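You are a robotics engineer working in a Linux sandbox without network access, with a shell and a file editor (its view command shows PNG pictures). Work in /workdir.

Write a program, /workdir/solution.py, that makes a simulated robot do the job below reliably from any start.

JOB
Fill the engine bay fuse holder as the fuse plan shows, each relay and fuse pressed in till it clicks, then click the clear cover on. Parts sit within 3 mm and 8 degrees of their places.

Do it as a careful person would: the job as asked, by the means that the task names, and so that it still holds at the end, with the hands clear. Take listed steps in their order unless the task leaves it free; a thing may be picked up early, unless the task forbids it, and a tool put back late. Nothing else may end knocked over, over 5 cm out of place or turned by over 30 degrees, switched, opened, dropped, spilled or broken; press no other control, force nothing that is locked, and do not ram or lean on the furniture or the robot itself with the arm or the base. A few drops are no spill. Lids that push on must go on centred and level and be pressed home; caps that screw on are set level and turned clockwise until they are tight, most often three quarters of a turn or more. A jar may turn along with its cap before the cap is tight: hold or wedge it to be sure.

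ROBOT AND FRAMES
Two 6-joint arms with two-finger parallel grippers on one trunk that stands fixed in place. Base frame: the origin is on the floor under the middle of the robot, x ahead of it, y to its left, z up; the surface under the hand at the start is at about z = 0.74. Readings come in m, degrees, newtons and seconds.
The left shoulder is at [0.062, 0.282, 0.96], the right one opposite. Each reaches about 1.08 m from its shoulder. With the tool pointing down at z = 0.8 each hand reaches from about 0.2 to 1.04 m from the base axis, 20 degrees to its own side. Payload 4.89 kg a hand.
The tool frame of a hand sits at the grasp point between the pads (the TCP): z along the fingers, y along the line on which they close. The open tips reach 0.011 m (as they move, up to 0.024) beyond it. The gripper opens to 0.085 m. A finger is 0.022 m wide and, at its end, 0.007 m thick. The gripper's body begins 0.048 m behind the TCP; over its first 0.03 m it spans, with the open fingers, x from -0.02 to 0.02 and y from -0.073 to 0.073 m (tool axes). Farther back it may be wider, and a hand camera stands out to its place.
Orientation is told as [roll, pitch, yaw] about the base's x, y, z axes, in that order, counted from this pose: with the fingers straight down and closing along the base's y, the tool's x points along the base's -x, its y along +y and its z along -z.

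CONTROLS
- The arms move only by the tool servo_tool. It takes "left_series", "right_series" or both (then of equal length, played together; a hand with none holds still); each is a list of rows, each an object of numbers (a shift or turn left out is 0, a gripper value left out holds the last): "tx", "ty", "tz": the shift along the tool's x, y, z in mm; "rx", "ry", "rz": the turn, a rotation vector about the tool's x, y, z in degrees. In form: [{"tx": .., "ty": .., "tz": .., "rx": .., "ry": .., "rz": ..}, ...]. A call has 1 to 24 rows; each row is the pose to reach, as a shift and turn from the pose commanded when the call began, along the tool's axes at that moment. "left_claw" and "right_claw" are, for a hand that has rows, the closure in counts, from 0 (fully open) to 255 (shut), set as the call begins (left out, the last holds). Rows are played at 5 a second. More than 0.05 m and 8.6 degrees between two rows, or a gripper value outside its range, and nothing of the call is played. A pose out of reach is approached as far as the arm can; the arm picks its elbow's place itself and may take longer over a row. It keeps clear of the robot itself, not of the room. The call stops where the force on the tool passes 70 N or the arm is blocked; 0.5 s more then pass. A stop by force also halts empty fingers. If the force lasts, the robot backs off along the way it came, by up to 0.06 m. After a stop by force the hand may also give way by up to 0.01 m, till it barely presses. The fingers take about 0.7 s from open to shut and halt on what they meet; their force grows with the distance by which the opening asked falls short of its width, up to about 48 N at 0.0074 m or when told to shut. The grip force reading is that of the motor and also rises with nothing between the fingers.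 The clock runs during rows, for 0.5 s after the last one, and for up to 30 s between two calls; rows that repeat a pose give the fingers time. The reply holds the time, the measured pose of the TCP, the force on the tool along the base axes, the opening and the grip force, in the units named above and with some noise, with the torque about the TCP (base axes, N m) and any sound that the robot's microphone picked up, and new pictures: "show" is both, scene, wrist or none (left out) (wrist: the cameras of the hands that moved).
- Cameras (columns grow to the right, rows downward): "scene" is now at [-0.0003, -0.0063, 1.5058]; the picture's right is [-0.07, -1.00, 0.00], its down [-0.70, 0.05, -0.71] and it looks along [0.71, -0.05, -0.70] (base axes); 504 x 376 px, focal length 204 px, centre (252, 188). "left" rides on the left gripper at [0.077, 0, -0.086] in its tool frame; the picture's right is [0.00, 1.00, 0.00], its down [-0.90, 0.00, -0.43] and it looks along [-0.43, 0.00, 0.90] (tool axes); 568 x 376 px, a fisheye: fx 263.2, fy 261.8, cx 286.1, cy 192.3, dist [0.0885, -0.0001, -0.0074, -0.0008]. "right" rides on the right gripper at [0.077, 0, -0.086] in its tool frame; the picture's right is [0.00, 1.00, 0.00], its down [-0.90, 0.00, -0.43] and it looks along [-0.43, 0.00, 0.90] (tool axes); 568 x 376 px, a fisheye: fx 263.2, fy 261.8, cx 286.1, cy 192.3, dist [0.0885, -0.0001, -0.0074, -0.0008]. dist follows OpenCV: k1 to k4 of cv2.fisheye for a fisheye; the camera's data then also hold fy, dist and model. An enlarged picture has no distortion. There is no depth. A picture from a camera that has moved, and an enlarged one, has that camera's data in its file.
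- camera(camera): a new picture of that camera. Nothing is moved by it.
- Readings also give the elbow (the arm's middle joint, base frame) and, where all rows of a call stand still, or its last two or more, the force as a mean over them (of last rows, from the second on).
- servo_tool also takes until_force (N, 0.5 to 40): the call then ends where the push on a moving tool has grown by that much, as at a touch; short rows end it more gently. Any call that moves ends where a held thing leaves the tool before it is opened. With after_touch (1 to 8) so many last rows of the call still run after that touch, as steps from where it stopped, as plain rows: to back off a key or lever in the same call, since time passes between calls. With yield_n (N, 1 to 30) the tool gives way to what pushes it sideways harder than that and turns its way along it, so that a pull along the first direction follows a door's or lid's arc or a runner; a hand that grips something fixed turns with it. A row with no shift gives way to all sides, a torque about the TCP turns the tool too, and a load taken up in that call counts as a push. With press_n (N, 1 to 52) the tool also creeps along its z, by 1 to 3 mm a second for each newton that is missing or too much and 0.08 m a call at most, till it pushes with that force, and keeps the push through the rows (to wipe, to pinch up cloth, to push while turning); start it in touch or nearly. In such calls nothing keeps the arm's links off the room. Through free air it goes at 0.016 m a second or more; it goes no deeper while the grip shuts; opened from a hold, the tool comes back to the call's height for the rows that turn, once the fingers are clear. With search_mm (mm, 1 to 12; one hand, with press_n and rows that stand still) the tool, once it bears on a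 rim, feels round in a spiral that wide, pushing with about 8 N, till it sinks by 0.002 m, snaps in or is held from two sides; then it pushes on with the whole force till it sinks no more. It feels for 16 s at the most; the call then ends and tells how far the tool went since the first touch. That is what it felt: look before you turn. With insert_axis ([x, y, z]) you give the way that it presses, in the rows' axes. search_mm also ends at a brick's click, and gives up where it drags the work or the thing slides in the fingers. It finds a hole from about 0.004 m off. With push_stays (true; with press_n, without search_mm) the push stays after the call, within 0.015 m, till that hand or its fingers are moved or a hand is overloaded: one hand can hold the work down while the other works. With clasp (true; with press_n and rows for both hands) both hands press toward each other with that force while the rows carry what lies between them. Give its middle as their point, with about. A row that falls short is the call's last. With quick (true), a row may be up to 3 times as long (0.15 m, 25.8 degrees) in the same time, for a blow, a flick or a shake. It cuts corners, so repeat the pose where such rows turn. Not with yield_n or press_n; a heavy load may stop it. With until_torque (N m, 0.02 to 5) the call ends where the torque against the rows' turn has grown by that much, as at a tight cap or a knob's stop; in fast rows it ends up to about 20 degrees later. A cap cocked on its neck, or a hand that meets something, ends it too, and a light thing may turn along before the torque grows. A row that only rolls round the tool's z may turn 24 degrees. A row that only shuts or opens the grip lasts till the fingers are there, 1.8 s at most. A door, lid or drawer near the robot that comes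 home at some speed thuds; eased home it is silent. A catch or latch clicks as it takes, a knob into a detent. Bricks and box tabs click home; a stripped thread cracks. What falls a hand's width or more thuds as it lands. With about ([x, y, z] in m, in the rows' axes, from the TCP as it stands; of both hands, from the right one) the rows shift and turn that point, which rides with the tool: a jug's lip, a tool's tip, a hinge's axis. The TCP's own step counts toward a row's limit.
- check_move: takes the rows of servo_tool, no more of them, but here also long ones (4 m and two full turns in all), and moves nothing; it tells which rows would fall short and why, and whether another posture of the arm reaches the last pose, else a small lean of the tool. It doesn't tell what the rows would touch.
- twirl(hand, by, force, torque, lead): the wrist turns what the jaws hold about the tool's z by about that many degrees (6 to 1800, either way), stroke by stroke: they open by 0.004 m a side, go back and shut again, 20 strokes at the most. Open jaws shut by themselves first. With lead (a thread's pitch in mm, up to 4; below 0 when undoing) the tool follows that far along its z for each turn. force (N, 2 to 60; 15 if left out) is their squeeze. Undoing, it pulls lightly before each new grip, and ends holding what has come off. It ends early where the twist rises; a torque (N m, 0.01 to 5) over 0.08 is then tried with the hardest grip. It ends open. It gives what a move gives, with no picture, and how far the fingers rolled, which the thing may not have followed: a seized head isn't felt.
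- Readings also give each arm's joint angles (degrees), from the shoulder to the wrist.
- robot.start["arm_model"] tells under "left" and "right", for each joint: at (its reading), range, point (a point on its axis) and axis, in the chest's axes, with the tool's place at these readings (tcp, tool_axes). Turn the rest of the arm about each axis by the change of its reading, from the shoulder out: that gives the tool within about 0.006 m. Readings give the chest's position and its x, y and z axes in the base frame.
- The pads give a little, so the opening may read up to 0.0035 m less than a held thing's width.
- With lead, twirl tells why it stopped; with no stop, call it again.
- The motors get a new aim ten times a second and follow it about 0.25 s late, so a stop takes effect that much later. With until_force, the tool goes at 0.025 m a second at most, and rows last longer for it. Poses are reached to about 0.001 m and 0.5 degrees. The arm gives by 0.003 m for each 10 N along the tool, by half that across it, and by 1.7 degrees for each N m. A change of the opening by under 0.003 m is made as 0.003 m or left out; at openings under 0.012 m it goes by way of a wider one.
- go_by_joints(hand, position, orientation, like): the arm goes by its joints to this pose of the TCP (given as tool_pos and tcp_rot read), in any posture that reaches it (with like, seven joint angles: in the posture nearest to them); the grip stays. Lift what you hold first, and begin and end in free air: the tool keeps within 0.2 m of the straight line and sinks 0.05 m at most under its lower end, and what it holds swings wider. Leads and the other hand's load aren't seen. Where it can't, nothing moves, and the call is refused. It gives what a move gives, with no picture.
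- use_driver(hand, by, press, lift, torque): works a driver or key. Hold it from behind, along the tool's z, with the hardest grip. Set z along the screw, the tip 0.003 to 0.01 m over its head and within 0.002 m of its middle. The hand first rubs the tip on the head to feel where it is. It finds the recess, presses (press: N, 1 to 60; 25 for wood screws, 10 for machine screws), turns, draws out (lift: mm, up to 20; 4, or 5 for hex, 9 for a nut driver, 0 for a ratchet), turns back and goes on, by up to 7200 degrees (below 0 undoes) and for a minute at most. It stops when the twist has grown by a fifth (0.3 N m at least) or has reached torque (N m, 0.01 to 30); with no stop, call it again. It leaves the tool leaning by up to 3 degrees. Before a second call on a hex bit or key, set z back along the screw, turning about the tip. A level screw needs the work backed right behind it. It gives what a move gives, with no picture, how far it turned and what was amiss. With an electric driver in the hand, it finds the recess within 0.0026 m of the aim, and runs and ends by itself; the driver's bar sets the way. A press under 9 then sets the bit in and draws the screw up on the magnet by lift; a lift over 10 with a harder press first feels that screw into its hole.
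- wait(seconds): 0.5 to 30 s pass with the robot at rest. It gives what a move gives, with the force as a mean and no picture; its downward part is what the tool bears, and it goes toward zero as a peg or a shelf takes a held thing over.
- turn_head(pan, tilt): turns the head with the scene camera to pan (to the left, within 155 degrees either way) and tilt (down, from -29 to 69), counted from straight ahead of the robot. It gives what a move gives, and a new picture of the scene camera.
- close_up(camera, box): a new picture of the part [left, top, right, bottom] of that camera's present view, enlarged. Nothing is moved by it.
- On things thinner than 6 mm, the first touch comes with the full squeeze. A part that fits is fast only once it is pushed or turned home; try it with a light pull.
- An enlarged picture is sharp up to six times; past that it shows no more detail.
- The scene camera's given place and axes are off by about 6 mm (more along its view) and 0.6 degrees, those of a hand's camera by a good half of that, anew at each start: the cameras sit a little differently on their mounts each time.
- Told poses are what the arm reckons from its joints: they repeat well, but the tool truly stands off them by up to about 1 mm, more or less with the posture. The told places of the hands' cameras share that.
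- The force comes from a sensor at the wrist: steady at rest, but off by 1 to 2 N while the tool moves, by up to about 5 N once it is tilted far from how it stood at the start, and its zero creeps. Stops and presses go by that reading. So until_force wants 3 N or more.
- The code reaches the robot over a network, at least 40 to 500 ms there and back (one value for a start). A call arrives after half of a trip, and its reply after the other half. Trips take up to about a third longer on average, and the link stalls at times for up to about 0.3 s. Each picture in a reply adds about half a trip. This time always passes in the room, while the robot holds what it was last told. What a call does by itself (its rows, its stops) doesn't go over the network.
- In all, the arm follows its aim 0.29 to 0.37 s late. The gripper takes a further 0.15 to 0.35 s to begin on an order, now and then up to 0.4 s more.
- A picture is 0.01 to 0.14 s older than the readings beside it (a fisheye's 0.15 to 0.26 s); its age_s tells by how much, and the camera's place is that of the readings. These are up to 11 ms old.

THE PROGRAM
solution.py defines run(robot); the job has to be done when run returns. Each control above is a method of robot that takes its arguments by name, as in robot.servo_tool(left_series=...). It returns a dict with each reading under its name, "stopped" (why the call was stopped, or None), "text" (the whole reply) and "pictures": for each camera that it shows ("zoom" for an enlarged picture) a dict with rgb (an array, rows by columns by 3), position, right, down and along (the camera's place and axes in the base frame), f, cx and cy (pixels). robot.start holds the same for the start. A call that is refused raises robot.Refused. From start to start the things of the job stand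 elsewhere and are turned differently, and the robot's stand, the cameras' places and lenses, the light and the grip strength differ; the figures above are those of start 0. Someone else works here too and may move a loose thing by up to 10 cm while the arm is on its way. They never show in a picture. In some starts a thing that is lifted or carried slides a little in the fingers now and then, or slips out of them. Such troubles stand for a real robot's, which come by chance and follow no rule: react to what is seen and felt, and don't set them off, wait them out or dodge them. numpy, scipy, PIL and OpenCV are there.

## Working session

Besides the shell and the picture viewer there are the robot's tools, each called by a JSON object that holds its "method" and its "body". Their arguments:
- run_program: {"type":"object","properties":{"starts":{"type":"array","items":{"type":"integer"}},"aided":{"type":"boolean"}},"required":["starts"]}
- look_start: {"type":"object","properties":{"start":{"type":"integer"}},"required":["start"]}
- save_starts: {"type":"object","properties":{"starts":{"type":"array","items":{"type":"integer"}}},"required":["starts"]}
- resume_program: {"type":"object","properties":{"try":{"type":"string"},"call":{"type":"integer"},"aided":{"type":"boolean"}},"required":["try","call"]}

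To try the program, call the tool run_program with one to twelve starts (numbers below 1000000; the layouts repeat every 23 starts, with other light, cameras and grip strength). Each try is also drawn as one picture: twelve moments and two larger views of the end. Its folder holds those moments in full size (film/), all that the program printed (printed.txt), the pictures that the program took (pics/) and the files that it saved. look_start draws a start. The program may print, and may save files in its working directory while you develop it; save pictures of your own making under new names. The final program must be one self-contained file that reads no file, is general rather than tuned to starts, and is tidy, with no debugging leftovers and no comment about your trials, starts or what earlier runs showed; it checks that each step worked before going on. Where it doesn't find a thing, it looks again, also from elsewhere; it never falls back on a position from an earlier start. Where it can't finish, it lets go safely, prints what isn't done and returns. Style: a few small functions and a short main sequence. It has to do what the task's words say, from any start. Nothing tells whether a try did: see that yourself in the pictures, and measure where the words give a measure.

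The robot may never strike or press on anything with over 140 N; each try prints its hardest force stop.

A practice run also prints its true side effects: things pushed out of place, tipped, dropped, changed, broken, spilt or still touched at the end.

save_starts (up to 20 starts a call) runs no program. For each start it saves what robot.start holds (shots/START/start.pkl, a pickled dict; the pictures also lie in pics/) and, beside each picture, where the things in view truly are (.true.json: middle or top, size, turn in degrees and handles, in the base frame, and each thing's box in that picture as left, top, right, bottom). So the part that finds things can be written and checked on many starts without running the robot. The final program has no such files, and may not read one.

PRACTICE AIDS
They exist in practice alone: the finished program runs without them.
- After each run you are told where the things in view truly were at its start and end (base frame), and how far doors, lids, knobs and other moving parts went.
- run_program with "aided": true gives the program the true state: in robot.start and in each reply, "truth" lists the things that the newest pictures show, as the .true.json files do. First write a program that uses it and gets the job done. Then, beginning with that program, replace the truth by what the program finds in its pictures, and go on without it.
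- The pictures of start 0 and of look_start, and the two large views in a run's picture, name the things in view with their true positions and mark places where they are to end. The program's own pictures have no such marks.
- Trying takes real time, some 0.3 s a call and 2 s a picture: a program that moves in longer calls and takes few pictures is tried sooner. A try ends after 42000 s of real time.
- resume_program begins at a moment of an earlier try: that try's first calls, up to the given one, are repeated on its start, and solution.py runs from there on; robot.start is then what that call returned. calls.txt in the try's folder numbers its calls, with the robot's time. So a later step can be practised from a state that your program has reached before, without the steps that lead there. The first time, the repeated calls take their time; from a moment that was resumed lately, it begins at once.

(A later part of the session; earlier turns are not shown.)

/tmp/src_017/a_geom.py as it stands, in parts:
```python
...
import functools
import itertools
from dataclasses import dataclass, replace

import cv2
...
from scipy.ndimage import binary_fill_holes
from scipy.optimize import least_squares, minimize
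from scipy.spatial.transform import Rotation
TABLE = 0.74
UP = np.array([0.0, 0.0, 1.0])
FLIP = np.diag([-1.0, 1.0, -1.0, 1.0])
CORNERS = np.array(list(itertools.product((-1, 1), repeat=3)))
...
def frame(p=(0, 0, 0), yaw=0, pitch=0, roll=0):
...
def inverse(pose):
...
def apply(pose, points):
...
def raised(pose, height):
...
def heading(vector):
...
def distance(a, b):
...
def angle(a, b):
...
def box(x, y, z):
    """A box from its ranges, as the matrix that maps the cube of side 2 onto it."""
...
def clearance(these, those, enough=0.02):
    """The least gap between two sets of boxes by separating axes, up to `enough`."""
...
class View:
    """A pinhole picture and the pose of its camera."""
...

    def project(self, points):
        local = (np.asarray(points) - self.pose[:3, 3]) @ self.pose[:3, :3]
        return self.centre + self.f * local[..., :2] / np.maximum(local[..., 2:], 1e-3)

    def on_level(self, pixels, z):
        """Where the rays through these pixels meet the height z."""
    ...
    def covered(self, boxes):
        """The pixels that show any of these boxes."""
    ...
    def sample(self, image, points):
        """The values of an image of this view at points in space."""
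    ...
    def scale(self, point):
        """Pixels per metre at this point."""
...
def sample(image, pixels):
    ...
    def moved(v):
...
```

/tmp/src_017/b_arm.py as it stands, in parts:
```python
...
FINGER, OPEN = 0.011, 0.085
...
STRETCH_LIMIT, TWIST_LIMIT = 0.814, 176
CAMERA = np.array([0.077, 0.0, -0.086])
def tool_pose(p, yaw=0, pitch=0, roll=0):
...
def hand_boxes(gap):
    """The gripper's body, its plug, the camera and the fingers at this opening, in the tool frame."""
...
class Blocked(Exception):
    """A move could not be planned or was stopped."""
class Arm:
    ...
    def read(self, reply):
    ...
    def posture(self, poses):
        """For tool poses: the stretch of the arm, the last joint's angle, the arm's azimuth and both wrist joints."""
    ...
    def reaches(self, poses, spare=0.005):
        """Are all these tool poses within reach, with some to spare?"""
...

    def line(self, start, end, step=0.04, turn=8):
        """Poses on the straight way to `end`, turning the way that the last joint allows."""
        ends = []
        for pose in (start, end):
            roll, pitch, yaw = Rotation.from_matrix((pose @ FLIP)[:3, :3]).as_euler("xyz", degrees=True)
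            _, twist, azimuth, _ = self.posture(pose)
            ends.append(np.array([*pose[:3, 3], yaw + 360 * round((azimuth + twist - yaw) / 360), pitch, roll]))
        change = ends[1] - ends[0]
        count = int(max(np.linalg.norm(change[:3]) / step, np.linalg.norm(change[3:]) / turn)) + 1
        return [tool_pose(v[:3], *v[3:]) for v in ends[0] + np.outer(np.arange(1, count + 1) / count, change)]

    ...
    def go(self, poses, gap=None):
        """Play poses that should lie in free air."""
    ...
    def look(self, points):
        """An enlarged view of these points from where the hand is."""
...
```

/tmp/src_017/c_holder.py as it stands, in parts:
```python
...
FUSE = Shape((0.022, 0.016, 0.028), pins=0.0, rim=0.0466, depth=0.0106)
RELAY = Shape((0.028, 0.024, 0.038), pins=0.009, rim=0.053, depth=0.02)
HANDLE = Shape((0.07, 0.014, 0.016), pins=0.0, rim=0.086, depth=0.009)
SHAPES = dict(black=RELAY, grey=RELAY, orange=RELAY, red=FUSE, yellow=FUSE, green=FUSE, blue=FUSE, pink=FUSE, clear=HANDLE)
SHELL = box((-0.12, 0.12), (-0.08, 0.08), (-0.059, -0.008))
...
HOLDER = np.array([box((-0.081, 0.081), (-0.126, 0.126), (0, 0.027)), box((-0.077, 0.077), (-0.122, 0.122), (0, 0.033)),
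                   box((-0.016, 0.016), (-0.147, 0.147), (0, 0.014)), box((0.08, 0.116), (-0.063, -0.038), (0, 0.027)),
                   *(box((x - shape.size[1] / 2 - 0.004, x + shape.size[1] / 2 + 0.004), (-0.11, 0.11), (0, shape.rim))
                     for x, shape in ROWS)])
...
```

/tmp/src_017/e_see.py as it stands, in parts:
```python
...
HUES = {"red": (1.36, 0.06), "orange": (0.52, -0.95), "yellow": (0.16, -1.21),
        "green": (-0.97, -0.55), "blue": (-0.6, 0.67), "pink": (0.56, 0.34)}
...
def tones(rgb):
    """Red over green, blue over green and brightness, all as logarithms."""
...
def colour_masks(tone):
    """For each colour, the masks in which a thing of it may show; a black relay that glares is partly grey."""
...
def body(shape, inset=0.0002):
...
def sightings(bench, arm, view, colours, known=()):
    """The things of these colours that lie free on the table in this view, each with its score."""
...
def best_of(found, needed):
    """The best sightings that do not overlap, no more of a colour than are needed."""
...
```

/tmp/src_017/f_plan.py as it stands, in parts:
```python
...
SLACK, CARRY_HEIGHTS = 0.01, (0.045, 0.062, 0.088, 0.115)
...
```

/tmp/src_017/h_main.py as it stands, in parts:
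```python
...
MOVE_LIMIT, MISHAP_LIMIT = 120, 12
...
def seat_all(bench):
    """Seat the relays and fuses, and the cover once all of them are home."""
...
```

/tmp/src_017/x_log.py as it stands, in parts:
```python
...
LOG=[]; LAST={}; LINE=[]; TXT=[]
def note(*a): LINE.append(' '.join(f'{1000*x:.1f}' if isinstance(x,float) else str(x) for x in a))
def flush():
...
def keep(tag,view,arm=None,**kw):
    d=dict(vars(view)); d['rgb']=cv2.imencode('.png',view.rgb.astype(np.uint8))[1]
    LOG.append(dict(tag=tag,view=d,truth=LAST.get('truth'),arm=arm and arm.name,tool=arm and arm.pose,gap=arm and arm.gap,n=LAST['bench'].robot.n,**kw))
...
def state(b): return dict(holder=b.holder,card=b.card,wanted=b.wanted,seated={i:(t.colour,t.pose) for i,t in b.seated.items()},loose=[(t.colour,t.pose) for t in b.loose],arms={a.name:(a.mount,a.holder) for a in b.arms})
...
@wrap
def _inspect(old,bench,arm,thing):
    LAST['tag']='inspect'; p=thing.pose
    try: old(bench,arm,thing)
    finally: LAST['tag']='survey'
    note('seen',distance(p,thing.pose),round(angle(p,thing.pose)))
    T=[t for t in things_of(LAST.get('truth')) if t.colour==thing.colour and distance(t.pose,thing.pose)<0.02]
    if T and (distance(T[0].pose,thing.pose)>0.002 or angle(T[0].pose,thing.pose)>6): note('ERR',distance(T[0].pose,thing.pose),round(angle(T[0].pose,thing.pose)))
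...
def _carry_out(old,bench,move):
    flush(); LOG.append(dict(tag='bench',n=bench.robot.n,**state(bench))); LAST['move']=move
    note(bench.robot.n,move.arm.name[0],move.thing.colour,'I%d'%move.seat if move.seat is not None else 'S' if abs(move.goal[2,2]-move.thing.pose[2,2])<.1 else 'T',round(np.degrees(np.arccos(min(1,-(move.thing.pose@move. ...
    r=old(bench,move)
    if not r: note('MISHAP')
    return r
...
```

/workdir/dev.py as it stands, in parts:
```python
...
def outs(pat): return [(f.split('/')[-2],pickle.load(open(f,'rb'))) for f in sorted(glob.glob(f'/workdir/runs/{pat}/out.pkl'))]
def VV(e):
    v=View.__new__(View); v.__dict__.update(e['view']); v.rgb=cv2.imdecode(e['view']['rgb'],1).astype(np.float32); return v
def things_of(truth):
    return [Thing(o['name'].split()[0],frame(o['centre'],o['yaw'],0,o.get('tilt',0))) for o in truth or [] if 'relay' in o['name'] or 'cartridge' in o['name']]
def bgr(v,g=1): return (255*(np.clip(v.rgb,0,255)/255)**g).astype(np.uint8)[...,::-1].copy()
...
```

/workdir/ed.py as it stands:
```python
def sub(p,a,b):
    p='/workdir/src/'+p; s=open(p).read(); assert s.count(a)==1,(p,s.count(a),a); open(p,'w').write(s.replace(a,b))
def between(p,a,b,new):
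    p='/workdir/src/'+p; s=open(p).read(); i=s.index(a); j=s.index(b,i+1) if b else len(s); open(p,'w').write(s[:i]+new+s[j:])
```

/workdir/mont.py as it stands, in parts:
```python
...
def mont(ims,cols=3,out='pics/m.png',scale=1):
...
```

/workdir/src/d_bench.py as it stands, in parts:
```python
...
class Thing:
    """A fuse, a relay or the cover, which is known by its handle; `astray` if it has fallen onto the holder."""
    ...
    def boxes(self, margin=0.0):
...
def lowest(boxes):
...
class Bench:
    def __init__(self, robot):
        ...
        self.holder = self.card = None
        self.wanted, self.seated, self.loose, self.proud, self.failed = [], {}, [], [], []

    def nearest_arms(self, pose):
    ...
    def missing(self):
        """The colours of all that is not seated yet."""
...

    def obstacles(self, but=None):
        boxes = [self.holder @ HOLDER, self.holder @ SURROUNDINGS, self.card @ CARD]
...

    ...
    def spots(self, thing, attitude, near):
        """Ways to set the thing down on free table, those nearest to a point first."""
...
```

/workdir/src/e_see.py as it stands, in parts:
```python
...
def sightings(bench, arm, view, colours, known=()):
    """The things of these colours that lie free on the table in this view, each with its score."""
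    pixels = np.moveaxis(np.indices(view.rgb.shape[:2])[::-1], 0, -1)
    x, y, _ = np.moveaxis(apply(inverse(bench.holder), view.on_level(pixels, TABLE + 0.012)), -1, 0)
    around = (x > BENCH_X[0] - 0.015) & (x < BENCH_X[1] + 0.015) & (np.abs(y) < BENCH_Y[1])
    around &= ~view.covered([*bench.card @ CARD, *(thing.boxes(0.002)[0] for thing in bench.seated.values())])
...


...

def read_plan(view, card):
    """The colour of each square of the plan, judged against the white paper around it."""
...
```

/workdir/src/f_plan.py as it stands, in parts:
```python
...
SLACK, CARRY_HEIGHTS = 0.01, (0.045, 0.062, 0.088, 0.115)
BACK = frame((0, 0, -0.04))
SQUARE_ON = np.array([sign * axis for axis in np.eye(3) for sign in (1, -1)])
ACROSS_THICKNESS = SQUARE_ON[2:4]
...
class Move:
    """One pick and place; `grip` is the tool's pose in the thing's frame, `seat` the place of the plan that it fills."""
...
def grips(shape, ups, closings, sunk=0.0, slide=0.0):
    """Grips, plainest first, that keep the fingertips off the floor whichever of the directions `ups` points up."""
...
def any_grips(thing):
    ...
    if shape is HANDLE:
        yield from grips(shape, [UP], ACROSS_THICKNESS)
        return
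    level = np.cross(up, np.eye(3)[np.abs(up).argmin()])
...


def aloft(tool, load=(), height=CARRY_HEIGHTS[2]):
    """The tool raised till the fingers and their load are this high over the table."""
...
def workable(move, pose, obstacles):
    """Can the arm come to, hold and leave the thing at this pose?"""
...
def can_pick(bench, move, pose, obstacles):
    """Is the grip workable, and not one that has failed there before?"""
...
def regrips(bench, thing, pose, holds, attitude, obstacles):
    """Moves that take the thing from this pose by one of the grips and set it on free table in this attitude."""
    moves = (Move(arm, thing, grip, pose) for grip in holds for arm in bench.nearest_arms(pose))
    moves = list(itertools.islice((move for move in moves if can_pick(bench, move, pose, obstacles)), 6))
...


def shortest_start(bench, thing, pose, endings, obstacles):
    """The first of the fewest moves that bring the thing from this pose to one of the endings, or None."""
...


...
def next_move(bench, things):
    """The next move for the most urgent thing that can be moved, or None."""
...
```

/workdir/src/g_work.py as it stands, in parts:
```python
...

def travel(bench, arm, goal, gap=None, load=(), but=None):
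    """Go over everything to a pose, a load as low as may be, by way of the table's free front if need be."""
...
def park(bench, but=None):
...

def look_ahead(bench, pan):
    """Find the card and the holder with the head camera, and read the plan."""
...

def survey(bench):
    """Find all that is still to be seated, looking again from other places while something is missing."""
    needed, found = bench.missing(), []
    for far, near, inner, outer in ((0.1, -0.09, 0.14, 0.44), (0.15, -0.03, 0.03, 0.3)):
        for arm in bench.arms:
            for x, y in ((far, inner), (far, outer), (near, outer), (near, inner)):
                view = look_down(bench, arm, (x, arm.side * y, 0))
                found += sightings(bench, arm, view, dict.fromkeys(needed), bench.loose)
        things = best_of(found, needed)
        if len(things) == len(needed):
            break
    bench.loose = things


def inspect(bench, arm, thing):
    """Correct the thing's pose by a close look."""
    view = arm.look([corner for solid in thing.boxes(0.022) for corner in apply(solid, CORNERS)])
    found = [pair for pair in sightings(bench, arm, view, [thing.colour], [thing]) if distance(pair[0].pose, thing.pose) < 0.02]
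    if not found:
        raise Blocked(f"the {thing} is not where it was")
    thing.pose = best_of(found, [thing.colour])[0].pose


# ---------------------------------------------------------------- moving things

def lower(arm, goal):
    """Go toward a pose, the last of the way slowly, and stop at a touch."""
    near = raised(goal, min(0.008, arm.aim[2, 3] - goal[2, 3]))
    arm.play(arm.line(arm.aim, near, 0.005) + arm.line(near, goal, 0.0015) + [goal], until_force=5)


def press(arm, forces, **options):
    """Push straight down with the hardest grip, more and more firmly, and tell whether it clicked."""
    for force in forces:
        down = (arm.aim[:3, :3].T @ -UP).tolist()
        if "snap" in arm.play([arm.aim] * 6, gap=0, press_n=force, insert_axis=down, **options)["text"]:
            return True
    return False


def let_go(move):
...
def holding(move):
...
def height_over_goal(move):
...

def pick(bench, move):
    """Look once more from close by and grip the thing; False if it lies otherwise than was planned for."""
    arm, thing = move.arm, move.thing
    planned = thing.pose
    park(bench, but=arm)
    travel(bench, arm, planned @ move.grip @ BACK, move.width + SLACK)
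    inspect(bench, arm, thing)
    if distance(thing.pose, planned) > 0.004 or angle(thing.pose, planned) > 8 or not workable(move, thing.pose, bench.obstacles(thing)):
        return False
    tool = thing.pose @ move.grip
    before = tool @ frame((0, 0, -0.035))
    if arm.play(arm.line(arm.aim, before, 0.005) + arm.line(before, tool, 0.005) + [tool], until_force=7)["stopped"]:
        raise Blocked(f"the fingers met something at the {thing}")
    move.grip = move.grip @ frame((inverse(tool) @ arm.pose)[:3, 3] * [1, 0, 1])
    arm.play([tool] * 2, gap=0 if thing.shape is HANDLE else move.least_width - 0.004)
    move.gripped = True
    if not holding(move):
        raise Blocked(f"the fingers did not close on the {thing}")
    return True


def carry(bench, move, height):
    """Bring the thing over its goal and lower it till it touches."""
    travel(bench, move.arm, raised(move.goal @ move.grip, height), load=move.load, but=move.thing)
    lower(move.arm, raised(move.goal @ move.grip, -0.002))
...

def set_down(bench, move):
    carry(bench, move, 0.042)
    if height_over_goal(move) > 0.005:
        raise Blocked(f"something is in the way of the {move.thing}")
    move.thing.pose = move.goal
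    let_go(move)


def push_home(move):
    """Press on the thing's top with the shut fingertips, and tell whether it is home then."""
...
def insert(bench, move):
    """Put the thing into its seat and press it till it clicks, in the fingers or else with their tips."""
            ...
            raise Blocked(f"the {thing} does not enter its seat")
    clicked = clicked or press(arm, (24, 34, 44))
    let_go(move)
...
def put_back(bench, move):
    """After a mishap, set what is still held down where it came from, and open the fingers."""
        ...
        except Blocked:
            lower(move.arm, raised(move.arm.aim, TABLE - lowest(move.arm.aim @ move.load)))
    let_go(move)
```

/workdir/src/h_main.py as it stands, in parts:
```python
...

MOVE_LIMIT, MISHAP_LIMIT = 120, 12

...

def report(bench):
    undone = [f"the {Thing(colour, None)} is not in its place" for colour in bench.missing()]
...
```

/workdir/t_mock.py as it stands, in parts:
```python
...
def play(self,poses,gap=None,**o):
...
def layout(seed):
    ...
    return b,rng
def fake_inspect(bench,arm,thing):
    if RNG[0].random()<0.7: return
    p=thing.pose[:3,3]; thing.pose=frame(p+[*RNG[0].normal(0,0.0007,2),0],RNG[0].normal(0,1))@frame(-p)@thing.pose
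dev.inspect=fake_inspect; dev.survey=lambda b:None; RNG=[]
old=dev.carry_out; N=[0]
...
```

```bash
cd /workdir && cat > /tmp/a.py <<'E'
import sys; sys.path.insert(0,'/workdir')
from t_mock import *
old_t=dev.travel
def tr(bench,arm,goal,gap=None,load=(),but=None):
    try: old_t(bench,arm,goal,gap,load,but)
    except Blocked:
        e=lambda p:(p[:3,3].round(3).tolist(),Rotation.from_matrix((p@FLIP)[:3,:3]).as_euler('xyz',degrees=True).round().tolist(),np.round(arm.posture(p)[0],3),np.round(arm.posture(p)[1]))
        solids=np.array([*hand_boxes(gap or arm.gap),*load]); obs=bench.obstacles(but)
        print(arm.name,len(load),CUR and (CUR[0].thing.colour,CUR[0].seat),e(arm.pose),'->',e(goal))
        for h in CARRY_HEIGHTS: print('   ',h,[ (round(clearance(aloft(p,load,h)@solids,obs),4),arm.reaches([aloft(p,load,h)],0)) for p in (arm.pose,goal)])
        raise
dev.travel=tr; dev.MISHAP_LIMIT=2
for seed in map(int,sys.argv[1:]):
    b,rng=layout(seed); RNG[:]=[rng]; print('seed',seed)
    try: seat_all(b); park(b)
    except Blocked as e: print('STOP',e)
E
grep -h -A1 "no free way" /tmp/m1.txt /tmp/m2.txt | grep -v "Looking\|--" | cut -c1-20 | tr '\n' ';'; python3 /tmp/a.py $(grep -h -A1 "no free way" /tmp/m1.txt /tmp/m2.txt | grep -v "Looking\|--" | cut -d' ' -f1) | cut -c1-330
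```

```text
5 51 8 ok;35 50 6 ok;37 47 3 ok;47 42 2 ok;52 45 3 ok;53 45 3 ok;75 49 3 ok;82 40 20 ('STUCK', n;86 52 4 ('STUCK', np;99 43 2 ok;119 46 3 ok;seed 5
left 1 ('green', None) ([1.036, 0.107, 0.767], [0.0, 40.0, 131.0], np.float64(0.802), np.float64(143.0)) -> ([0.631, -0.266, 0.809], [0.0, 40.0, 161.0], np.float64(0.672), np.float64(-158.0))
    0.045 [(0.02, True), (0.02, True)]
    0.062 [(0.02, True), (0.02, True)]
    0.088 [(0.02, True), (0.02, True)]
    0.115 [(0.02, True), (0.02, True)]
Looking again: the left arm has no free way.
left 1 ('green', None) ([1.034, 0.109, 0.767], [0.0, 40.0, 131.0], np.float64(0.799), np.float64(142.0)) -> ([0.628, -0.265, 0.809], [0.0, 40.0, 161.0], np.float64(0.669), np.float64(-158.0))
    0.045 [(0.02, True), (0.02, True)]
    0.062 [(0.02, True), (0.02, True)]
    0.088 [(0.02, True), (0.02, True)]
    0.115 [(0.02, True), (0.02, True)]
Looking again: the left arm has no free way.
seed 35
left 1 ('blue', None) ([0.979, 0.033, 0.768], [0.0, 30.0, -172.0], np.float64(0.797), np.float64(-157.0)) -> ([0.783, -0.26, 0.81], [-0.0, 30.0, 98.0], np.float64(0.797), np.float64(132.0))
    0.045 [(0.02, True), (0.02, True)]
    0.062 [(0.02, True), (0.02, True)]
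    0.088 [(0.02, True), (0.02, True)]
    0.115 [(0.02, True), (0.02, True)]
Looking again: the left arm has no free way.
left 1 ('blue', None) ([0.983, 0.034, 0.768], [0.0, 30.0, -172.0], np.float64(0.8), np.float64(-157.0)) -> ([0.783, -0.263, 0.81], [-0.0, 30.0, 98.0], np.float64(0.799), np.float64(132.0))
    0.045 [(0.02, True), (0.02, True)]
    0.062 [(0.02, True), (0.02, True)]
    0.088 [(0.02, True), (0.02, True)]
    0.115 [(0.02, True), (0.02, True)]
Looking again: the left arm has no free way.
seed 37
left 1 ('black', None) ([0.625, -0.417, 0.767], [0.0, 45.0, 159.0], np.float64(0.793), np.float64(-155.0)) -> ([0.724, -0.205, 0.821], [0.0, -45.0, -90.0], np.float64(0.701), np.float64(-57.0))
    0.045 [(0.02, True), (0.02, True)]
    0.062 [(0.02, True), (0.02, True)]
    0.088 [(0.02, True), (0.02, True)]
    0.115 [(0.02, True), (0.02, True)]
Looking again: the left arm has no free way.
left 0 ('black', None) ([0.599, -0.407, 0.794], [0.0, 45.0, 159.0], np.float64(0.769), np.float64(-154.0)) -> ([0.599, -0.407, 0.796], [0.0, -45.0, -21.0], np.float64(0.769), np.float64(26.0))
    0.045 [(0.02, True), (0.02, True)]
    0.062 [(0.02, True), (0.02, True)]
    0.088 [(0.02, True), (0.02, True)]
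    0.115 [(0.02, True), (0.02, True)]
Looking again: the left arm has no free way.
seed 47
left 1 ('grey', None) ([0.697, -0.249, 0.769], [0.0, -37.0, -126.0], np.float64(0.799), np.float64(-99.0)) -> ([0.733, -0.105, 0.818], [0.0, 53.0, 60.0], np.float64(0.743), np.float64(67.0))
    0.045 [(0.02, True), (0.02, True)]
    0.062 [(0.02, True), (0.02, True)]
    0.088 [(0.02, True), (0.02, True)]
    0.115 [(0.02, True), (0.02, True)]
Looking again: the left arm has no free way.
seed 52
left 1 ('grey', None) ([0.623, -0.362, 0.767], [0.0, -45.0, -67.0], np.float64(0.717), np.float64(-18.0)) -> ([0.792, -0.107, 0.821], [0.0, 45.0, 60.0], np.float64(0.795), np.float64(71.0))
    0.045 [(0.02, True), (0.02, True)]
    0.062 [(0.02, True), (0.02, True)]
    0.088 [(0.02, True), (0.02, True)]
    0.115 [(0.02, True), (0.02, True)]
Looking again: the left arm has no free way.
left 1 ('grey', None) ([0.624, -0.364, 0.769], [0.0, -37.0, -67.0], np.float64(0.733), np.float64(-20.0)) -> ([0.793, -0.105, 0.818], [0.0, 53.0, 60.0], np.float64(0.8), np.float64(66.0))
    0.045 [(0.02, True), (0.02, True)]
    0.062 [(0.02, True), (0.02, True)]
    0.088 [(0.02, True), (0.02, True)]
    0.115 [(0.02, True), (0.02, True)]
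Looking again: the left arm has no free way.
seed 53
left 1 ('grey', None) ([0.626, -0.249, 0.769], [0.0, -37.0, -130.0], np.float64(0.753), np.float64(-100.0)) -> ([0.733, -0.055, 0.818], [0.0, 53.0, 60.0], np.float64(0.726), np.float64(62.0))
    0.045 [(0.02, True), (0.02, True)]
    0.062 [(0.02, True), (0.02, True)]
    0.088 [(0.02, True), (0.02, True)]
    0.115 [(0.02, True), (0.02, True)]
Looking again: the left arm has no free way.
right 1 ('red', None) ([0.691, 0.266, 0.767], [0.0, -45.0, 118.0], np.float64(0.782), np.float64(90.0)) -> ([0.734, 0.113, 0.811], [0.0, 45.0, -60.0], np.float64(0.744), np.float64(-73.0))
    0.045 [(0.02, True), (0.02, True)]
    0.062 [(0.02, True), (0.02, True)]
    0.088 [(0.02, True), (0.02, True)]
    0.115 [(0.02, True), (0.02, True)]
Looking again: the right arm has no free way.
seed 75
left 1 ('black', None) ([0.715, -0.32, 0.767], [0.0, -45.0, -82.0], np.float64(0.76), np.float64(-39.0)) -> ([0.792, -0.107, 0.821], [0.0, 45.0, 60.0], np.float64(0.795), np.float64(71.0))
    0.045 [(0.02, True), (0.02, True)]
    0.062 [(0.02, True), (0.02, True)]
    0.088 [(0.02, True), (0.02, True)]
    0.115 [(0.02, True), (0.02, True)]
Looking again: the left arm has no free way.
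left 1 ('black', None) ([0.646, -0.412, 0.767], [0.0, -45.0, -91.0], np.float64(0.793), np.float64(-41.0)) -> ([0.792, -0.107, 0.821], [0.0, 45.0, 60.0], np.float64(0.795), np.float64(71.0))
    0.045 [(0.02, True), (0.02, True)]
    0.062 [(0.02, True), (0.02, True)]
    0.088 [(0.02, True), (0.02, True)]
    0.115 [(0.02, True), (0.02, True)]
Looking again: the left arm has no free way.
seed 82
left 1 ('black', None) ([0.674, -0.401, 0.767], [0.0, -45.0, -38.0], np.float64(0.785), np.float64(7.0)) -> ([0.792, -0.107, 0.821], [0.0, 45.0, 60.0], np.float64(0.795), np.float64(71.0))
    0.045 [(0.02, True), (0.02, True)]
    0.062 [(0.02, True), (0.02, True)]
    0.088 [(0.02, True), (0.02, True)]
    0.115 [(0.02, True), (0.02, True)]
Looking again: the left arm has no free way.
left 1 ('black', None) ([0.676, -0.402, 0.769], [0.0, -37.0, -38.0], np.float64(0.799), np.float64(7.0)) -> ([0.784, -0.103, 0.818], [0.0, 53.0, 90.0], np.float64(0.69), np.float64(114.0))
    0.045 [(0.02, True), (0.02, True)]
    0.062 [(0.02, True), (0.02, True)]
    0.088 [(0.02, True), (0.02, True)]
    0.115 [(0.02, True), (0.02, True)]
Looking again: the left arm has no free way.
seed 86
left 1 ('red', None) ([1.028, 0.631, 0.768], [0.0, 22.0, -150.0], np.float64(0.802), np.float64(-170.0)) -> ([0.78, 0.337, 0.81], [0.0, 22.0, 120.0], np.float64(0.565), np.float64(110.0))
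    0.045 [(np.float64(0.0177), True), (0.02, True)]
    0.062 [(np.float64(0.0186), True), (0.02, True)]
    0.088 [(0.02, True), (0.02, True)]
    0.115 [(0.02, True), (0.02, True)]
Looking again: the left arm has no free way.
left 0 ('red', None) ([1.015, 0.624, 0.804], [0.0, 22.0, -150.0], np.float64(0.788), np.float64(-170.0)) -> ([1.015, 0.624, 0.806], [0.0, -22.0, 30.0], np.float64(0.788), np.float64(10.0))
    0.045 [(0.02, True), (0.02, True)]
    0.062 [(0.02, True), (0.02, True)]
    0.088 [(0.02, True), (0.02, True)]
    0.115 [(0.02, True), (0.02, True)]
Looking again: the left arm has no free way.
seed 99
right 1 ('green', None) ([0.651, 0.344, 0.767], [0.0, -45.0, 11.0], np.float64(0.759), np.float64(-31.0)) -> ([0.734, 0.163, 0.811], [0.0, 45.0, -60.0], np.float64(0.767), np.float64(-77.0))
    0.045 [(0.02, True), (0.02, True)]
    0.062 [(0.02, True), (0.02, True)]
    0.088 [(0.02, True), (0.02, True)]
    0.115 [(0.02, True), (0.02, True)]
Looking again: the right arm has no free way.
seed 119
left 1 ('black', None) ([0.626, -0.416, 0.767], [0.0, -45.0, -19.0], np.float64(0.796), np.float64(26.0)) -> ([0.784, -0.155, 0.821], [0.0, 45.0, 90.0], np.float64(0.723), np.float64(117.0))
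    0.045 [(0.02, True), (0.02, True)]
    0.062 [(0.02, True), (0.02, True)]
    0.088 [(0.02, True), (0.02, True)]
    0.115 [(0.02, True), (0.02, True)]
Looking again: the left arm has no free way.
left 1 ('black', None) ([0.629, -0.417, 0.769], [0.0, -37.0, -19.0], np.float64(0.806), np.float64(28.0)) -> ([0.784, -0.153, 0.818], [0.0, 53.0, 90.0], np.float64(0.715), np.float64(119.0))
    0.045 [(0.02, True), (0.02, True)]
    0.062 [(0.02, True), (0.02, True)]
    0.088 [(0.02, True), (0.02, True)]
    0.115 [(0.02, True), (0.02, True)]
Looking again: the left arm has no free way.
```

```bash
cd /workdir && cat > /tmp/e2.py <<'E'
import sys; sys.path.insert(0,'/workdir')
from ed import *
sub('b_arm.py','''    def line(self, start''','''    def drawn_in(self, pose):
        """The pose, brought nearer to the shoulder if the arm is too short for it."""
        while self.posture(pose)[0] > STRETCH_LIMIT - 0.002:
            pose = frame(apply(frame(yaw=self.posture(pose)[2]), (-0.003, 0, 0))) @ pose
        return pose

    def through(self, stops, *steps):
        return [pose for start, end in zip(stops, stops[1:]) for pose in self.line(start, end, *steps)]

    def line(self, start''')
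between('f_plan.py','    moves = (Move(arm, thing, grip, pose) for grip in holds','def shortest_start','''    holds = list(holds)
    for arm in bench.nearest_arms(pose):
        moves = (Move(arm, thing, grip, pose) for grip in holds)
        moves = list(itertools.islice((move for move in moves if can_pick(bench, move, pose, obstacles)), 5))
        for there in itertools.islice(bench.spots(thing, attitude, (pose[:3, 3] + 2 * bench.holder[:3, 3]) / 3), 180 if moves else 0):
            yield from itertools.islice((replace(move, goal=there.pose) for move in moves if workable(move, there.pose, obstacles)), 1)


''')
between('g_work.py','def travel','def look_ahead','''def route(bench, arm, goal, solids, load, but):
    """Poses that lead over everything to above the goal, a load as low as may be, by way of the table's front if need be."""
    obstacles = [solid for solid in bench.obstacles(but) if clearance(aloft(arm.pose, load) @ solids, solid) > 0.003]
    for height, detour in itertools.product(CARRY_HEIGHTS if len(load) else CARRY_HEIGHTS[2:], range(3)):
        start, end = aloft(arm.pose, load, height), aloft(goal, load, height)
        front = [frame((bench.holder[0, 3] - 0.16 - pose[0, 3], 0, 0.03)) @ pose for pose in (start, end)]
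        upright = [tool_pose(pose[:3, 3], heading(pose[:3, 1]) - 90) for pose in front]
        stops = [arm.drawn_in(pose) for pose in [start] + arm.through([start, *([], front, upright)[detour], end])]
        fine = np.array(arm.through(stops, 0.01, 4))
        if arm.reaches(fine, spare=0) and clearance(fine[:, None] @ solids, obstacles) > 0.003:
            return stops[:1] + arm.through(stops)
    raise Blocked(f"the {arm.name} arm has no free way")


def travel(bench, arm, goal, gap=None, load=(), but=None):
    """Rise, go across and come down to a pose; `load` is what the hand holds of the thing `but`."""
    arm.aim, way = arm.pose, route(bench, arm, goal, np.array([*hand_boxes(gap or arm.gap), *load]), load, but)
    arm.go(arm.line(arm.aim, way[0], 0.02) + way + way[-1:] + arm.line(way[-1], goal, 0.02) + [goal] * 2, gap)
    if distance(arm.pose, goal) > 0.001 or angle(arm.pose, goal) > 0.6:
        arm.aim = arm.pose
        arm.go([goal] * 3)


def park(bench, but=None):
    for arm in bench.arms:
        if arm is not but and distance(arm.pose, arm.home) > 0.02:
            travel(bench, arm, arm.home)


def look_down(bench, arm, target, reach=0.42, yaw=0, lean=0, field=None):
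    """A view from above a point in the holder's frame, of the points `field` or else all around it."""
    park(bench, but=arm)
    target = apply(bench.holder, target)
    away = heading(target - arm.shoulder)
    for pitch in range(lean, 55, 5):
        pose = frame(target, away, -pitch) @ tool_pose((0, 0, 0), yaw - away) @ frame(-CAMERA - reach * np.array([-0.15, 0, 0.99]))
        if arm.reaches([pose]) and clearance(pose @ hand_boxes(OPEN), bench.obstacles()) > 0.005:
            travel(bench, arm, pose, OPEN)
            around = [(-0.55, -0.95, 1), (0.55, 0.1, 1)] if reach > 0.3 else [(-0.5, -0.6, 1), (0.5, 0.2, 1)]
            return arm.look(apply(arm.pose @ arm.lens, around) if field is None else field)
    raise Blocked(f"the {arm.name} arm cannot look at {target.round(2)}")


def holder_views(bench):
    """Views of the holder and the table around it from four sides, with what is known to lie there blanked out."""
    field = apply(bench.holder @ box((-0.15, 0.13), (-0.23, 0.23), (0.03, 0.03)), CORNERS)
    views = [look_down(bench, arm, (x, arm.side * y, 0.05), 0.32, 0, lean, field)
             for arm in bench.arms for x, y, lean in ((0.04, 0.16, 0), (0, 0.02, 25))]
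    known = [solid for thing in (*bench.loose, *bench.seated.values()) for solid in thing.boxes(0.0015)]
    for view in views:
        view.blank = view.covered(known)
    return views


''')
between('g_work.py','def survey','# ---------------------------------------------------------------- moving','''def survey(bench):
    """Find all that is still to be seated; while something is missing, search the holder and look again from elsewhere."""
    needed, known, found, strays = bench.missing(), bench.loose, [], []
    for far, near, inner, outer in ((0.1, -0.09, 0.14, 0.44), (0.15, -0.03, 0.03, 0.3)):
        for arm in bench.arms:
            for x, y in ((far, inner), (far, outer), (near, outer), (near, inner)):
                view = look_down(bench, arm, (x, arm.side * y, 0))
                found += sightings(bench, arm, view, dict.fromkeys(needed), known)
        bench.loose = best_of(found, needed)
        if bench.lost() and bench.reference:
            views = holder_views(bench)
            bench.loose += [stray for colour in dict.fromkeys(bench.lost()) if (stray := find_stray(bench, views, colour))]
        if not bench.lost():
            return


def in_sight(bench, eye, thing):
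    """Is the thing seen from above and with nothing in the way?"""
    sight = eye - thing.pose[:3, 3]
    beam = [frame(thing.pose[:3, 3] + share * sight) @ box(*[(-0.011, 0.011)] * 3) for share in np.linspace(0.12, 0.8, 9)]
    return sight[2] > 0.62 * np.linalg.norm(sight) and clearance(beam, bench.obstacles(thing)) > 0


def inspect(bench, move):
    """Correct the thing's pose by a close look, from where the approach begins if it can be seen from there."""
    arm, thing = move.arm, move.thing
    ready = thing.pose @ move.grip @ BACK
    field = [corner for solid in thing.boxes(0.022) for corner in apply(solid, CORNERS)]
    if in_sight(bench, apply(ready, CAMERA), thing):
        travel(bench, arm, ready, move.width + SLACK)
        view = arm.look(field)
    else:
        view = look_down(bench, arm, apply(inverse(bench.holder), thing.pose[:3, 3]), 0.22, field=field)
    found = [pair for pair in sightings(bench, arm, view, [thing.colour], [thing]) if distance(pair[0].pose, thing.pose) < 0.02]
    if not found:
        raise Blocked(f"the {thing} is not where it was")
    thing.pose = best_of(found, [thing.colour])[0].pose


''')
between('g_work.py','def pick','def carry','''def pick(bench, move):
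    """Look once more from close by and grip the thing; False if it lies otherwise than was planned for."""
    arm, thing = move.arm, move.thing
    planned = thing.pose
    park(bench, but=arm)
    if not thing.astray:
        inspect(bench, move)
    if distance(thing.pose, planned) > 0.004 or angle(thing.pose, planned) > 8 or not workable(move, thing.pose, bench.obstacles(thing)):
        return False
    tool = thing.pose @ move.grip
    if distance(arm.pose, tool @ BACK) > 0.02:
        travel(bench, arm, tool @ BACK, move.width + SLACK)
    touched = arm.play(arm.through([arm.aim, tool @ frame((0, 0, -0.035)), tool], 0.005) + [tool], until_force=7)["stopped"]
    if touched and distance(arm.pose, tool) > 0.003:
        raise Blocked(f"the fingers met something at the {thing}")
    move.grip = move.grip @ frame((inverse(tool) @ arm.pose)[:3, 3] * [1, 0, 1])
    arm.play([arm.aim] * 2, gap=0 if thing.shape is HANDLE else move.least_width - 0.004)
    move.gripped = True
    if not holding(move):
        raise Blocked(f"the fingers did not close on the {thing}")
    return True


''')
between('g_work.py','def set_down','def push_home','''def set_down(bench, move):
    carry(bench, move, 0.042)
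    if height_over_goal(move) > 0.005 and not move.thing.astray:
        raise Blocked(f"something is in the way of the {move.thing}")
    move.thing.pose = move.goal
    let_go(move)


''')
sub('g_work.py','press(arm, (24, 34, 44))','press(arm, (24, 34, 44, 52))')
sub('g_work.py','''            lower(move.arm, raised(move.arm.aim, TABLE - lowest(move.arm.aim @ move.load)))
    let_go(move)
''','''            lower(move.arm, raised(move.arm.aim, TABLE - lowest(move.arm.aim @ move.load)))
    if move.gripped:
        move.arm.play([move.arm.aim] * 2, move.width + SLACK)
''')
sub('d_bench.py','''        self.wanted, self.seated, self.loose, self.proud, self.failed = [], {}, [], [], []
''','''        self.wanted, self.seated, self.loose, self.proud, self.failed, self.reference = [], {}, [], [], [], []
''')
sub('d_bench.py','''    def obstacles(self''','''    def lost(self):
        """The colours of all that is neither seated nor found."""
        return list((Counter(self.missing()) - Counter(thing.colour for thing in self.loose)).elements())

    def obstacles(self''')
sub('a_geom.py','import itertools\n','import itertools\nfrom collections import Counter\n')
sub('a_geom.py','import least_squares','import differential_evolution, least_squares')
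sub('a_geom.py','''    def project(self, points):''','''    def pixels(self):
        return np.moveaxis(np.indices(self.rgb.shape[:2])[::-1], 0, -1)

    def project(self, points):''')
sub('e_see.py','''    pixels = np.moveaxis(np.indices(view.rgb.shape[:2])[::-1], 0, -1)
    x, y, _ = np.moveaxis(apply(inverse(bench.holder), view.on_level(pixels, TABLE + 0.012)), -1, 0)
''','''    x, y, _ = np.moveaxis(apply(inverse(bench.holder), view.on_level(view.pixels(), TABLE + 0.012)), -1, 0)
''')
sub('e_see.py','def read_plan','''def evidence(view, before, colour):
    """For each pixel: above zero where something of this colour has come since `before`, below zero where not."""
    now, then = (np.where(v.blank[..., None], np.nan, tones(cv2.GaussianBlur(v.rgb, (0, 0), 1.0))) for v in (view, before))
    change = now - before.sample(then, view.on_level(view.pixels(), TABLE + 0.04))
    mask = colour_masks(change)[colour][0] if colour in HUES else np.abs(change[..., 2]) > 0.25
    return np.where(np.isnan(change[..., 0]), 0, mask - 0.4)


def find_stray(bench, views, colour):
    """The thing of this colour that has fallen on or against the holder, as the box that best fills what has changed."""
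    shape = SHAPES[colour]
    solid, span, tilt = (SHELL, 0.06, 30) if shape is HANDLE else (body(shape), 0.012, 90)
    maps = [evidence(view, before, colour) for view, before in zip(views, bench.reference)]
    grid = apply(bench.holder, np.mgrid[-0.11:0.11:0.004, -0.17:0.17:0.004, 0.02:0.09:0.004].reshape(3, -1, 18).T)
    votes = sum(view.sample(cv2.GaussianBlur(m, (0, 0), 0.5 * span * view.scale(bench.holder[:3, 3])), grid) for view, m in zip(views, maps))
    middle = grid.reshape(-1, 3)[np.nanargmax(votes)]

    def placed(v):
        return frame(middle + v[:3], *v[3:]) @ frame(-solid[:3, 3])

    def misfit(v):
        return -sum(m[view.covered([placed(v) @ solid])].sum() for view, m in zip(views, maps))

    best = differential_evolution(misfit, [(-span, span)] * 3 + [(-90, 90), (-tilt, tilt), (-tilt, tilt)],
                                  popsize=10, maxiter=80, tol=0.003, polish=False, seed=0)
    area = sum(view.covered([placed(best.x) @ solid]).sum() for view in views)
    return Thing(colour, placed(best.x), astray=True) if -best.fun > 0.1 * area else None


def read_plan''')
between('h_main.py','MOVE_LIMIT, MISHAP','def report','''MOVE_LIMIT, MISHAP_LIMIT = 160, 30


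def carry_out(bench, move):
    """Make the move; False after a mishap, when the hand is empty again but things may have moved."""
    tool = move.thing.pose @ move.grip
    try:
        if pick(bench, move):
            (set_down if move.seat is None else insert)(bench, move)
        else:
            bench.failed.append(tool)
        return True
    except Blocked as trouble:
        print(f"Looking again: {trouble}.")
        bench.failed.append(tool)
        put_back(bench, move)
        return False


def seat(bench, shapes):
    """Seat all things of these shapes, finding them anew after each mishap."""
    bench.reference, mishaps = holder_views(bench), 0
    for _ in range(MOVE_LIMIT):
        move = next_move(bench, [thing for thing in bench.loose if thing.shape in shapes])
        if not move or mishaps == MISHAP_LIMIT:
            return
        if not carry_out(bench, move) or move.thing.astray:
            mishaps += 1
            survey(bench)


def seat_all(bench):
    seat(bench, (RELAY, FUSE))
    if bench.missing() == ["clear"] and not bench.proud:
        seat(bench, (HANDLE,))


''')
sub('g_work.py','needed, known, found, strays = bench.missing(), bench.loose, [], []','needed, known, found = bench.missing(), bench.loose, []')
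E
python3 /tmp/e2.py && python3 - <<'E'
s=open('/workdir/t_mock.py').read()
s=s.replace('''def fake_inspect(bench,arm,thing):
''','''Arm.look=lambda self,p:None; View.covered=lambda *a:None
dev.holder_views=lambda b:[]
def fake_sightings(bench,arm,view,colours,known): return [(Thing(known[0].colour,noisy(known[0].pose)),1)]
dev.sightings=fake_sightings
def noisy(pose):
    if RNG[0].random()<0.7: return pose
    p=pose[:3,3]; return frame(p+[*RNG[0].normal(0,0.0007,2),0],RNG[0].normal(0,1))@frame(-p)@pose
def fake_inspect(bench,arm,thing):
''').replace('dev.inspect=fake_inspect; ','')
open('/workdir/t_mock.py','w').write(s)
E
timeout 200 python3 t_real.py '017_*' '016_start[1235]';  (timeout 360 python3 t_mock.py 0 40 > /tmp/m1.txt & timeout 360 python3 t_mock.py 60 100 > /tmp/m2.txt; wait); cat /tmp/m1.txt /tmp/m2.txt | grep -c " ok"; cat /tmp/m1.txt /tmp/m2.txt | grep -v " ok" | cut -c1-250 | uniq -c
```

```text
017_start0 43 4 ok
017_start10 45 5 ok
017_start11 45 5 ok
017_start24 42 5 ok
017_start28 41 4 ok
017_start4 46 5 ok
017_start6 41 4 ok
017_start7 43 4 ok
017_start8 41 3 ok
017_start9 43 4 ok
016_start1 45 6 ok
016_start2 43 4 ok
016_start3 43 4 ok
016_start5 41 3 ok
67
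      1 3 39 21 ('STUCK', np.float64(0.13), [('clear', [0.819, -0.178], -8), ('red', [0.991, 0.109], -73)])
      1 17 37 22 ('STUCK', np.float64(0.08), [('clear', [0.843, -0.216], -26), ('pink', [0.972, 0.063], -31)])
      1 19 40 25 ('STUCK', np.float64(0.03), [('clear', [0.862, -0.35], 101), ('green', [0.978, 0.018], 80)])
      1 20 41 4 ('STUCK', np.float64(0.13), [('clear', [0.928, -0.138], -71)])
      1 21 37 22 ('STUCK', np.float64(-0.02), [('clear', [0.926, -0.465], -28), ('green', [0.98, -0.102], 175)])
      1 28 40 24 ('STUCK', np.float64(0.08), [('clear', [0.81, -0.202], 135), ('pink', [0.977, 0.077], 146)])
      1 33 37 23 ('STUCK', np.float64(0.13), [('clear', [0.918, -0.16], 92), ('green', [0.981, 0.109], -122)])
      1 77 40 25 ('STUCK', np.float64(-0.07), [('clear', [0.864, -0.368], 108), ('red', [0.981, -0.151], -93)])
      1 82 38 21 ('STUCK', np.float64(0.08), [('clear', [0.882, -0.355], -99), ('blue', [0.983, -0.007], -16)])
      1 84 37 20 ('STUCK', np.float64(0.08), [('clear', [0.845, -0.304], 54), ('yellow', [0.979, -0.013], -83)])
      1 88 40 24 ('STUCK', np.float64(0.03), [('clear', [0.863, -0.222], -158), ('red', [0.966, 0.021], -82)])
      1 89 39 24 ('STUCK', np.float64(0.13), [('clear', [0.908, -0.295], 100), ('pink', [0.963, 0.039], 100)])
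      1 96 37 23 ('STUCK', np.float64(0.13), [('clear', [0.906, -0.241], -147), ('pink', [0.963, 0.044], 98)])
```

```bash
cd /workdir && cat > /tmp/e3.py <<'E'
import sys; sys.path.insert(0,'/workdir')
from ed import *
sub('f_plan.py','''        yield from grips(shape, [UP], ACROSS_THICKNESS)
        return''','''        yield from itertools.chain(grips(shape, [UP], ACROSS_THICKNESS), grips(shape, [UP], SQUARE_ON[:2]))
        return''')
E
python3 /tmp/e3.py; python3 t_mock.py 20 21; cat > /tmp/a.py <<'E'
import sys; sys.path.insert(0,'/workdir')
from dev import *
ims=[np.full((520,1300,3),255,np.uint8) for _ in range(2)]
COL=dict(black=(0,0,0),grey=(128,128,128),orange=(0,140,255),red=(0,0,255),yellow=(0,200,200),green=(0,160,0),blue=(255,0,0),pink=(200,100,255),clear=(200,200,0))
def poly(im,b,c,cy):
    p=apply(b,CORNERS); q=np.stack([650-(p[:,1]-cy)*1000,520-(p[:,0]-0.58)*1000],1).astype(np.int32); cv2.polylines(im,[cv2.convexHull(q)],True,c,1)
for pat in ('017_start[046789]','017_start1?','016_start[1235]'):
  for name,L in outs(pat):
    e=next(e for e in L if e['tag']=='bench'); h=e['holder']
    for im,cy in zip(ims,(h[1,3],0)):
        for b in h@HOLDER[:4]: poly(im,b,(90,90,90),cy)
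        for c,p in e['loose']: poly(im,Thing(c,p).boxes()[0],COL[c],cy)
mont(ims,1)
E
python3 /tmp/a.py
```

```text
20 44 4 ok
```

View /workdir/pics/m.png

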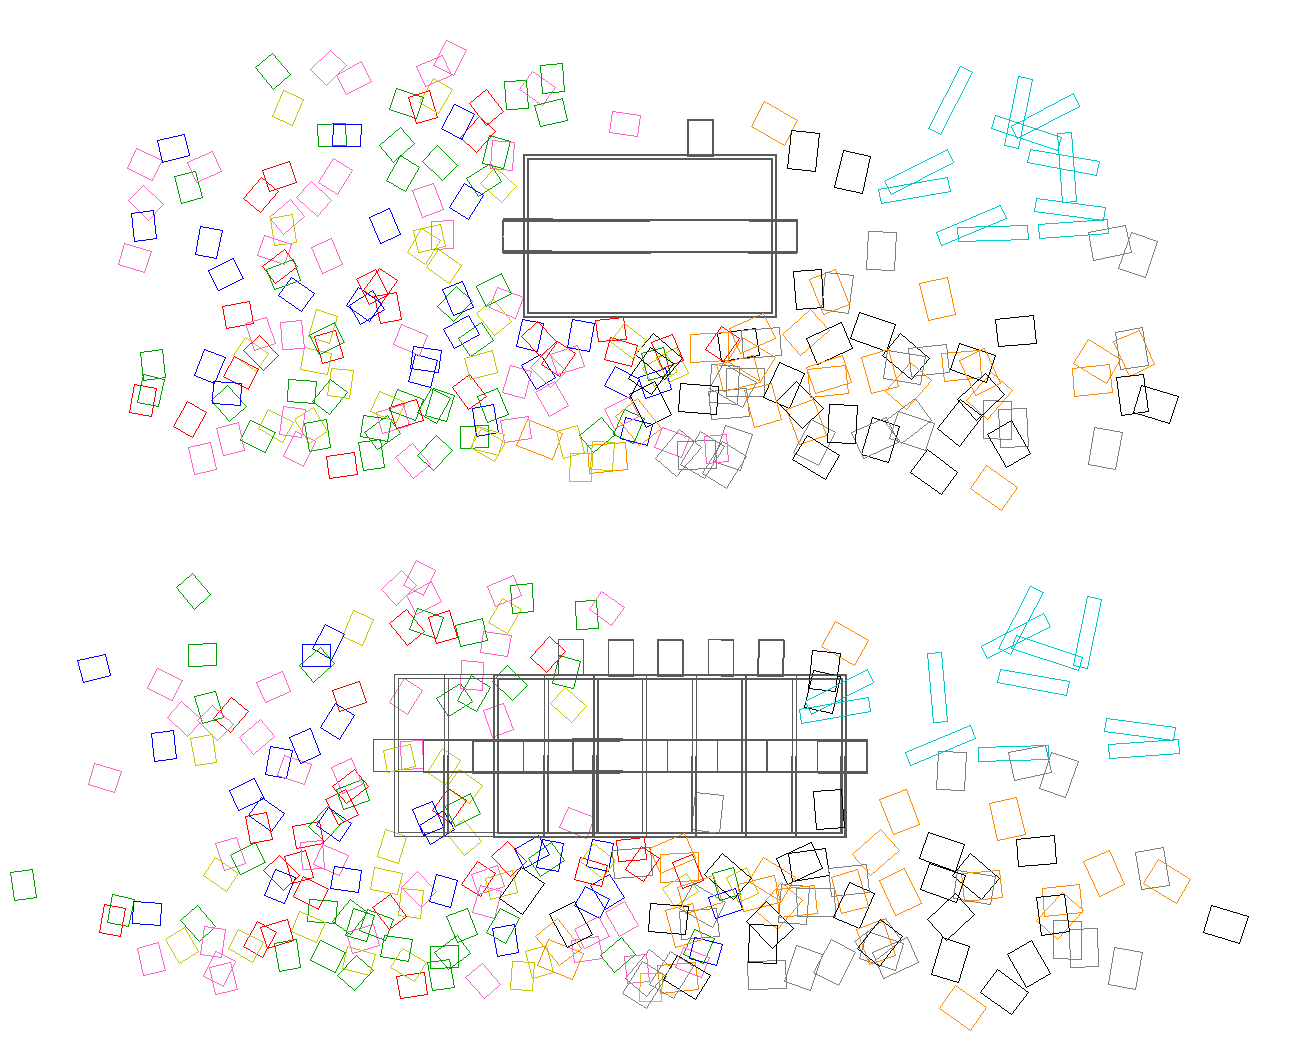

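```bash
cd /workdir && python3 - <<'E'
s=open('src/x_log.py').read()
s=s.replace('''def _inspect(old,bench,arm,thing):
    LAST['tag']='inspect'; p=thing.pose
    try: old(bench,arm,thing)''','''def _inspect(old,bench,move):
    thing=move.thing; LAST['tag']='inspect'; p=thing.pose
    try: old(bench,move)''')
s=s.replace("    d=dict(vars(view)); d['rgb']","    d=dict(vars(view)); 'blank' in d and d.update(blank=cv2.imencode('.png',view.blank.astype(np.uint8))[1]); d['rgb']")
s=s.replace("'I%d'%move.seat if move.seat is not None else","'I%d'%move.seat if move.seat is not None else 'R' if move.thing.astray else")
s+='''
@wrap
def _holder_views(old,bench):
    r=old(bench)
    for v in r: keep('holder',v,state=state(bench))
    return r
@wrap
def _find_stray(old,bench,views,colour):
    t=time.process_time(); r=old(bench,views,colour)
    LOG.append(dict(tag='stray',n=bench.robot.n,colour=colour,pose=r and r.pose))
    note('stray',colour,r and (apply(inverse(bench.holder),r.pose[:3,3])*1000).round(),r and r.pose[2,:3].round(2),round(time.process_time()-t))
    return r
'''
open('src/x_log.py','w').write(s)
open('src/y_drop.py','w').write('''
RNG=[]; DROPPED=set(); COUNT=[0]
@wrap
def _insert(old,bench,move):
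    if not RNG: RNG.append(np.random.default_rng(int(bench.card[0,3]*1e5)))
    rng=RNG[0]; cover=move.thing.shape is HANDLE
    if id(move.thing) in DROPPED or LAST.get('just') or (rng.random()>0.6 and not cover):
        LAST['just']=False; return old(bench,move)
    for _ in range(50):
        if cover: s=rng.uniform(0.4,1); p=s*move.goal[:3,3]+(1-s)*move.thing.pose[:3,3]; yaw=rng.uniform(-25,25)
        else: p=apply(bench.holder,(rng.uniform(-0.08,move.goal[0,3]-bench.holder[0,3]+0.005),np.clip(move.goal[1,3]-bench.holder[1,3]+rng.normal(0,0.03),-0.11,0.11),0)); yaw=rng.uniform(-45,45)
        pose=frame((*p[:2],move.goal[2,3]),yaw)@frame(-move.goal[:3,3])@move.goal
        tool=next((t for h in CARRY_HEIGHTS[1:] if clearance((t:=aloft(pose@move.grip,move.load,h))@np.array([*hand_boxes(0.04),*move.load]),bench.obstacles(move.thing))>0.003),None)
        if tool is not None and move.arm.reaches([tool,raised(tool,0.03)]): break
    travel(bench,move.arm,tool,load=move.load,but=move.thing)
    note('DROP',(apply(inverse(bench.holder),(tool@inverse(move.grip))[:3,3])*1000).round())
    move.arm.play([tool]*2,move.width+SLACK); move.gripped=False; LAST['just']=True; LAST['dropped']=move.thing
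    raise Blocked('test drop')
@wrap
def _survey(old,bench):
    thing=LAST.pop('dropped',None); move=LAST.get('move')
    if thing is not None:
        flush(); bench.loose.remove(thing); r=find_stray(bench,holder_views(bench),thing.colour)
        if r: bench.loose.append(r); return
    elif move is not None and move.thing.astray and move.thing.pose is move.goal:
        thing=move.thing; view=look_down(bench,move.arm,apply(inverse(bench.holder),thing.pose[:3,3])+[0.04,0,0])
        found=[p for p in sightings(bench,move.arm,view,[thing.colour]) if distance(p[0].pose,thing.pose)<0.05]
        if found:
            bench.loose.remove(thing); bench.loose+=best_of(found,[thing.colour]); note('landed',distance(found[0][0].pose,thing.pose),found[0][0].pose[2,:3].round(1)); return
    old(bench)
MISHAP_LIMIT=60
''')
s=open('dev.py').read()
s=s.replace("v.rgb=cv2.imdecode(e['view']['rgb'],1).astype(np.float32); return v","v.rgb=cv2.imdecode(e['view']['rgb'],1).astype(np.float32)\n    if 'blank' in e['view']: v.blank=cv2.imdecode(e['view']['blank'],0)>0\n    return v")
open('dev.py','w').write(s)
E
cat build.sh; sh build.sh x_log y_drop; tail -3 solution.py; python3 -m pyflakes solution.py | head
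```

```text
cd /workdir; cat src/[a-w]_*.py $(for f in "$@"; do echo src/$f.py; done) > solution.py; python -m py_compile solution.py; python -m pyflakes solution.py 2>/dev/null | head
            bench.loose.remove(thing); bench.loose+=best_of(found,[thing.colour]); note('landed',distance(found[0][0].pose,thing.pose),found[0][0].pose[2,:3].round(1)); return
    old(bench)
MISHAP_LIMIT=60
python3.13: No module named pyflakes
```

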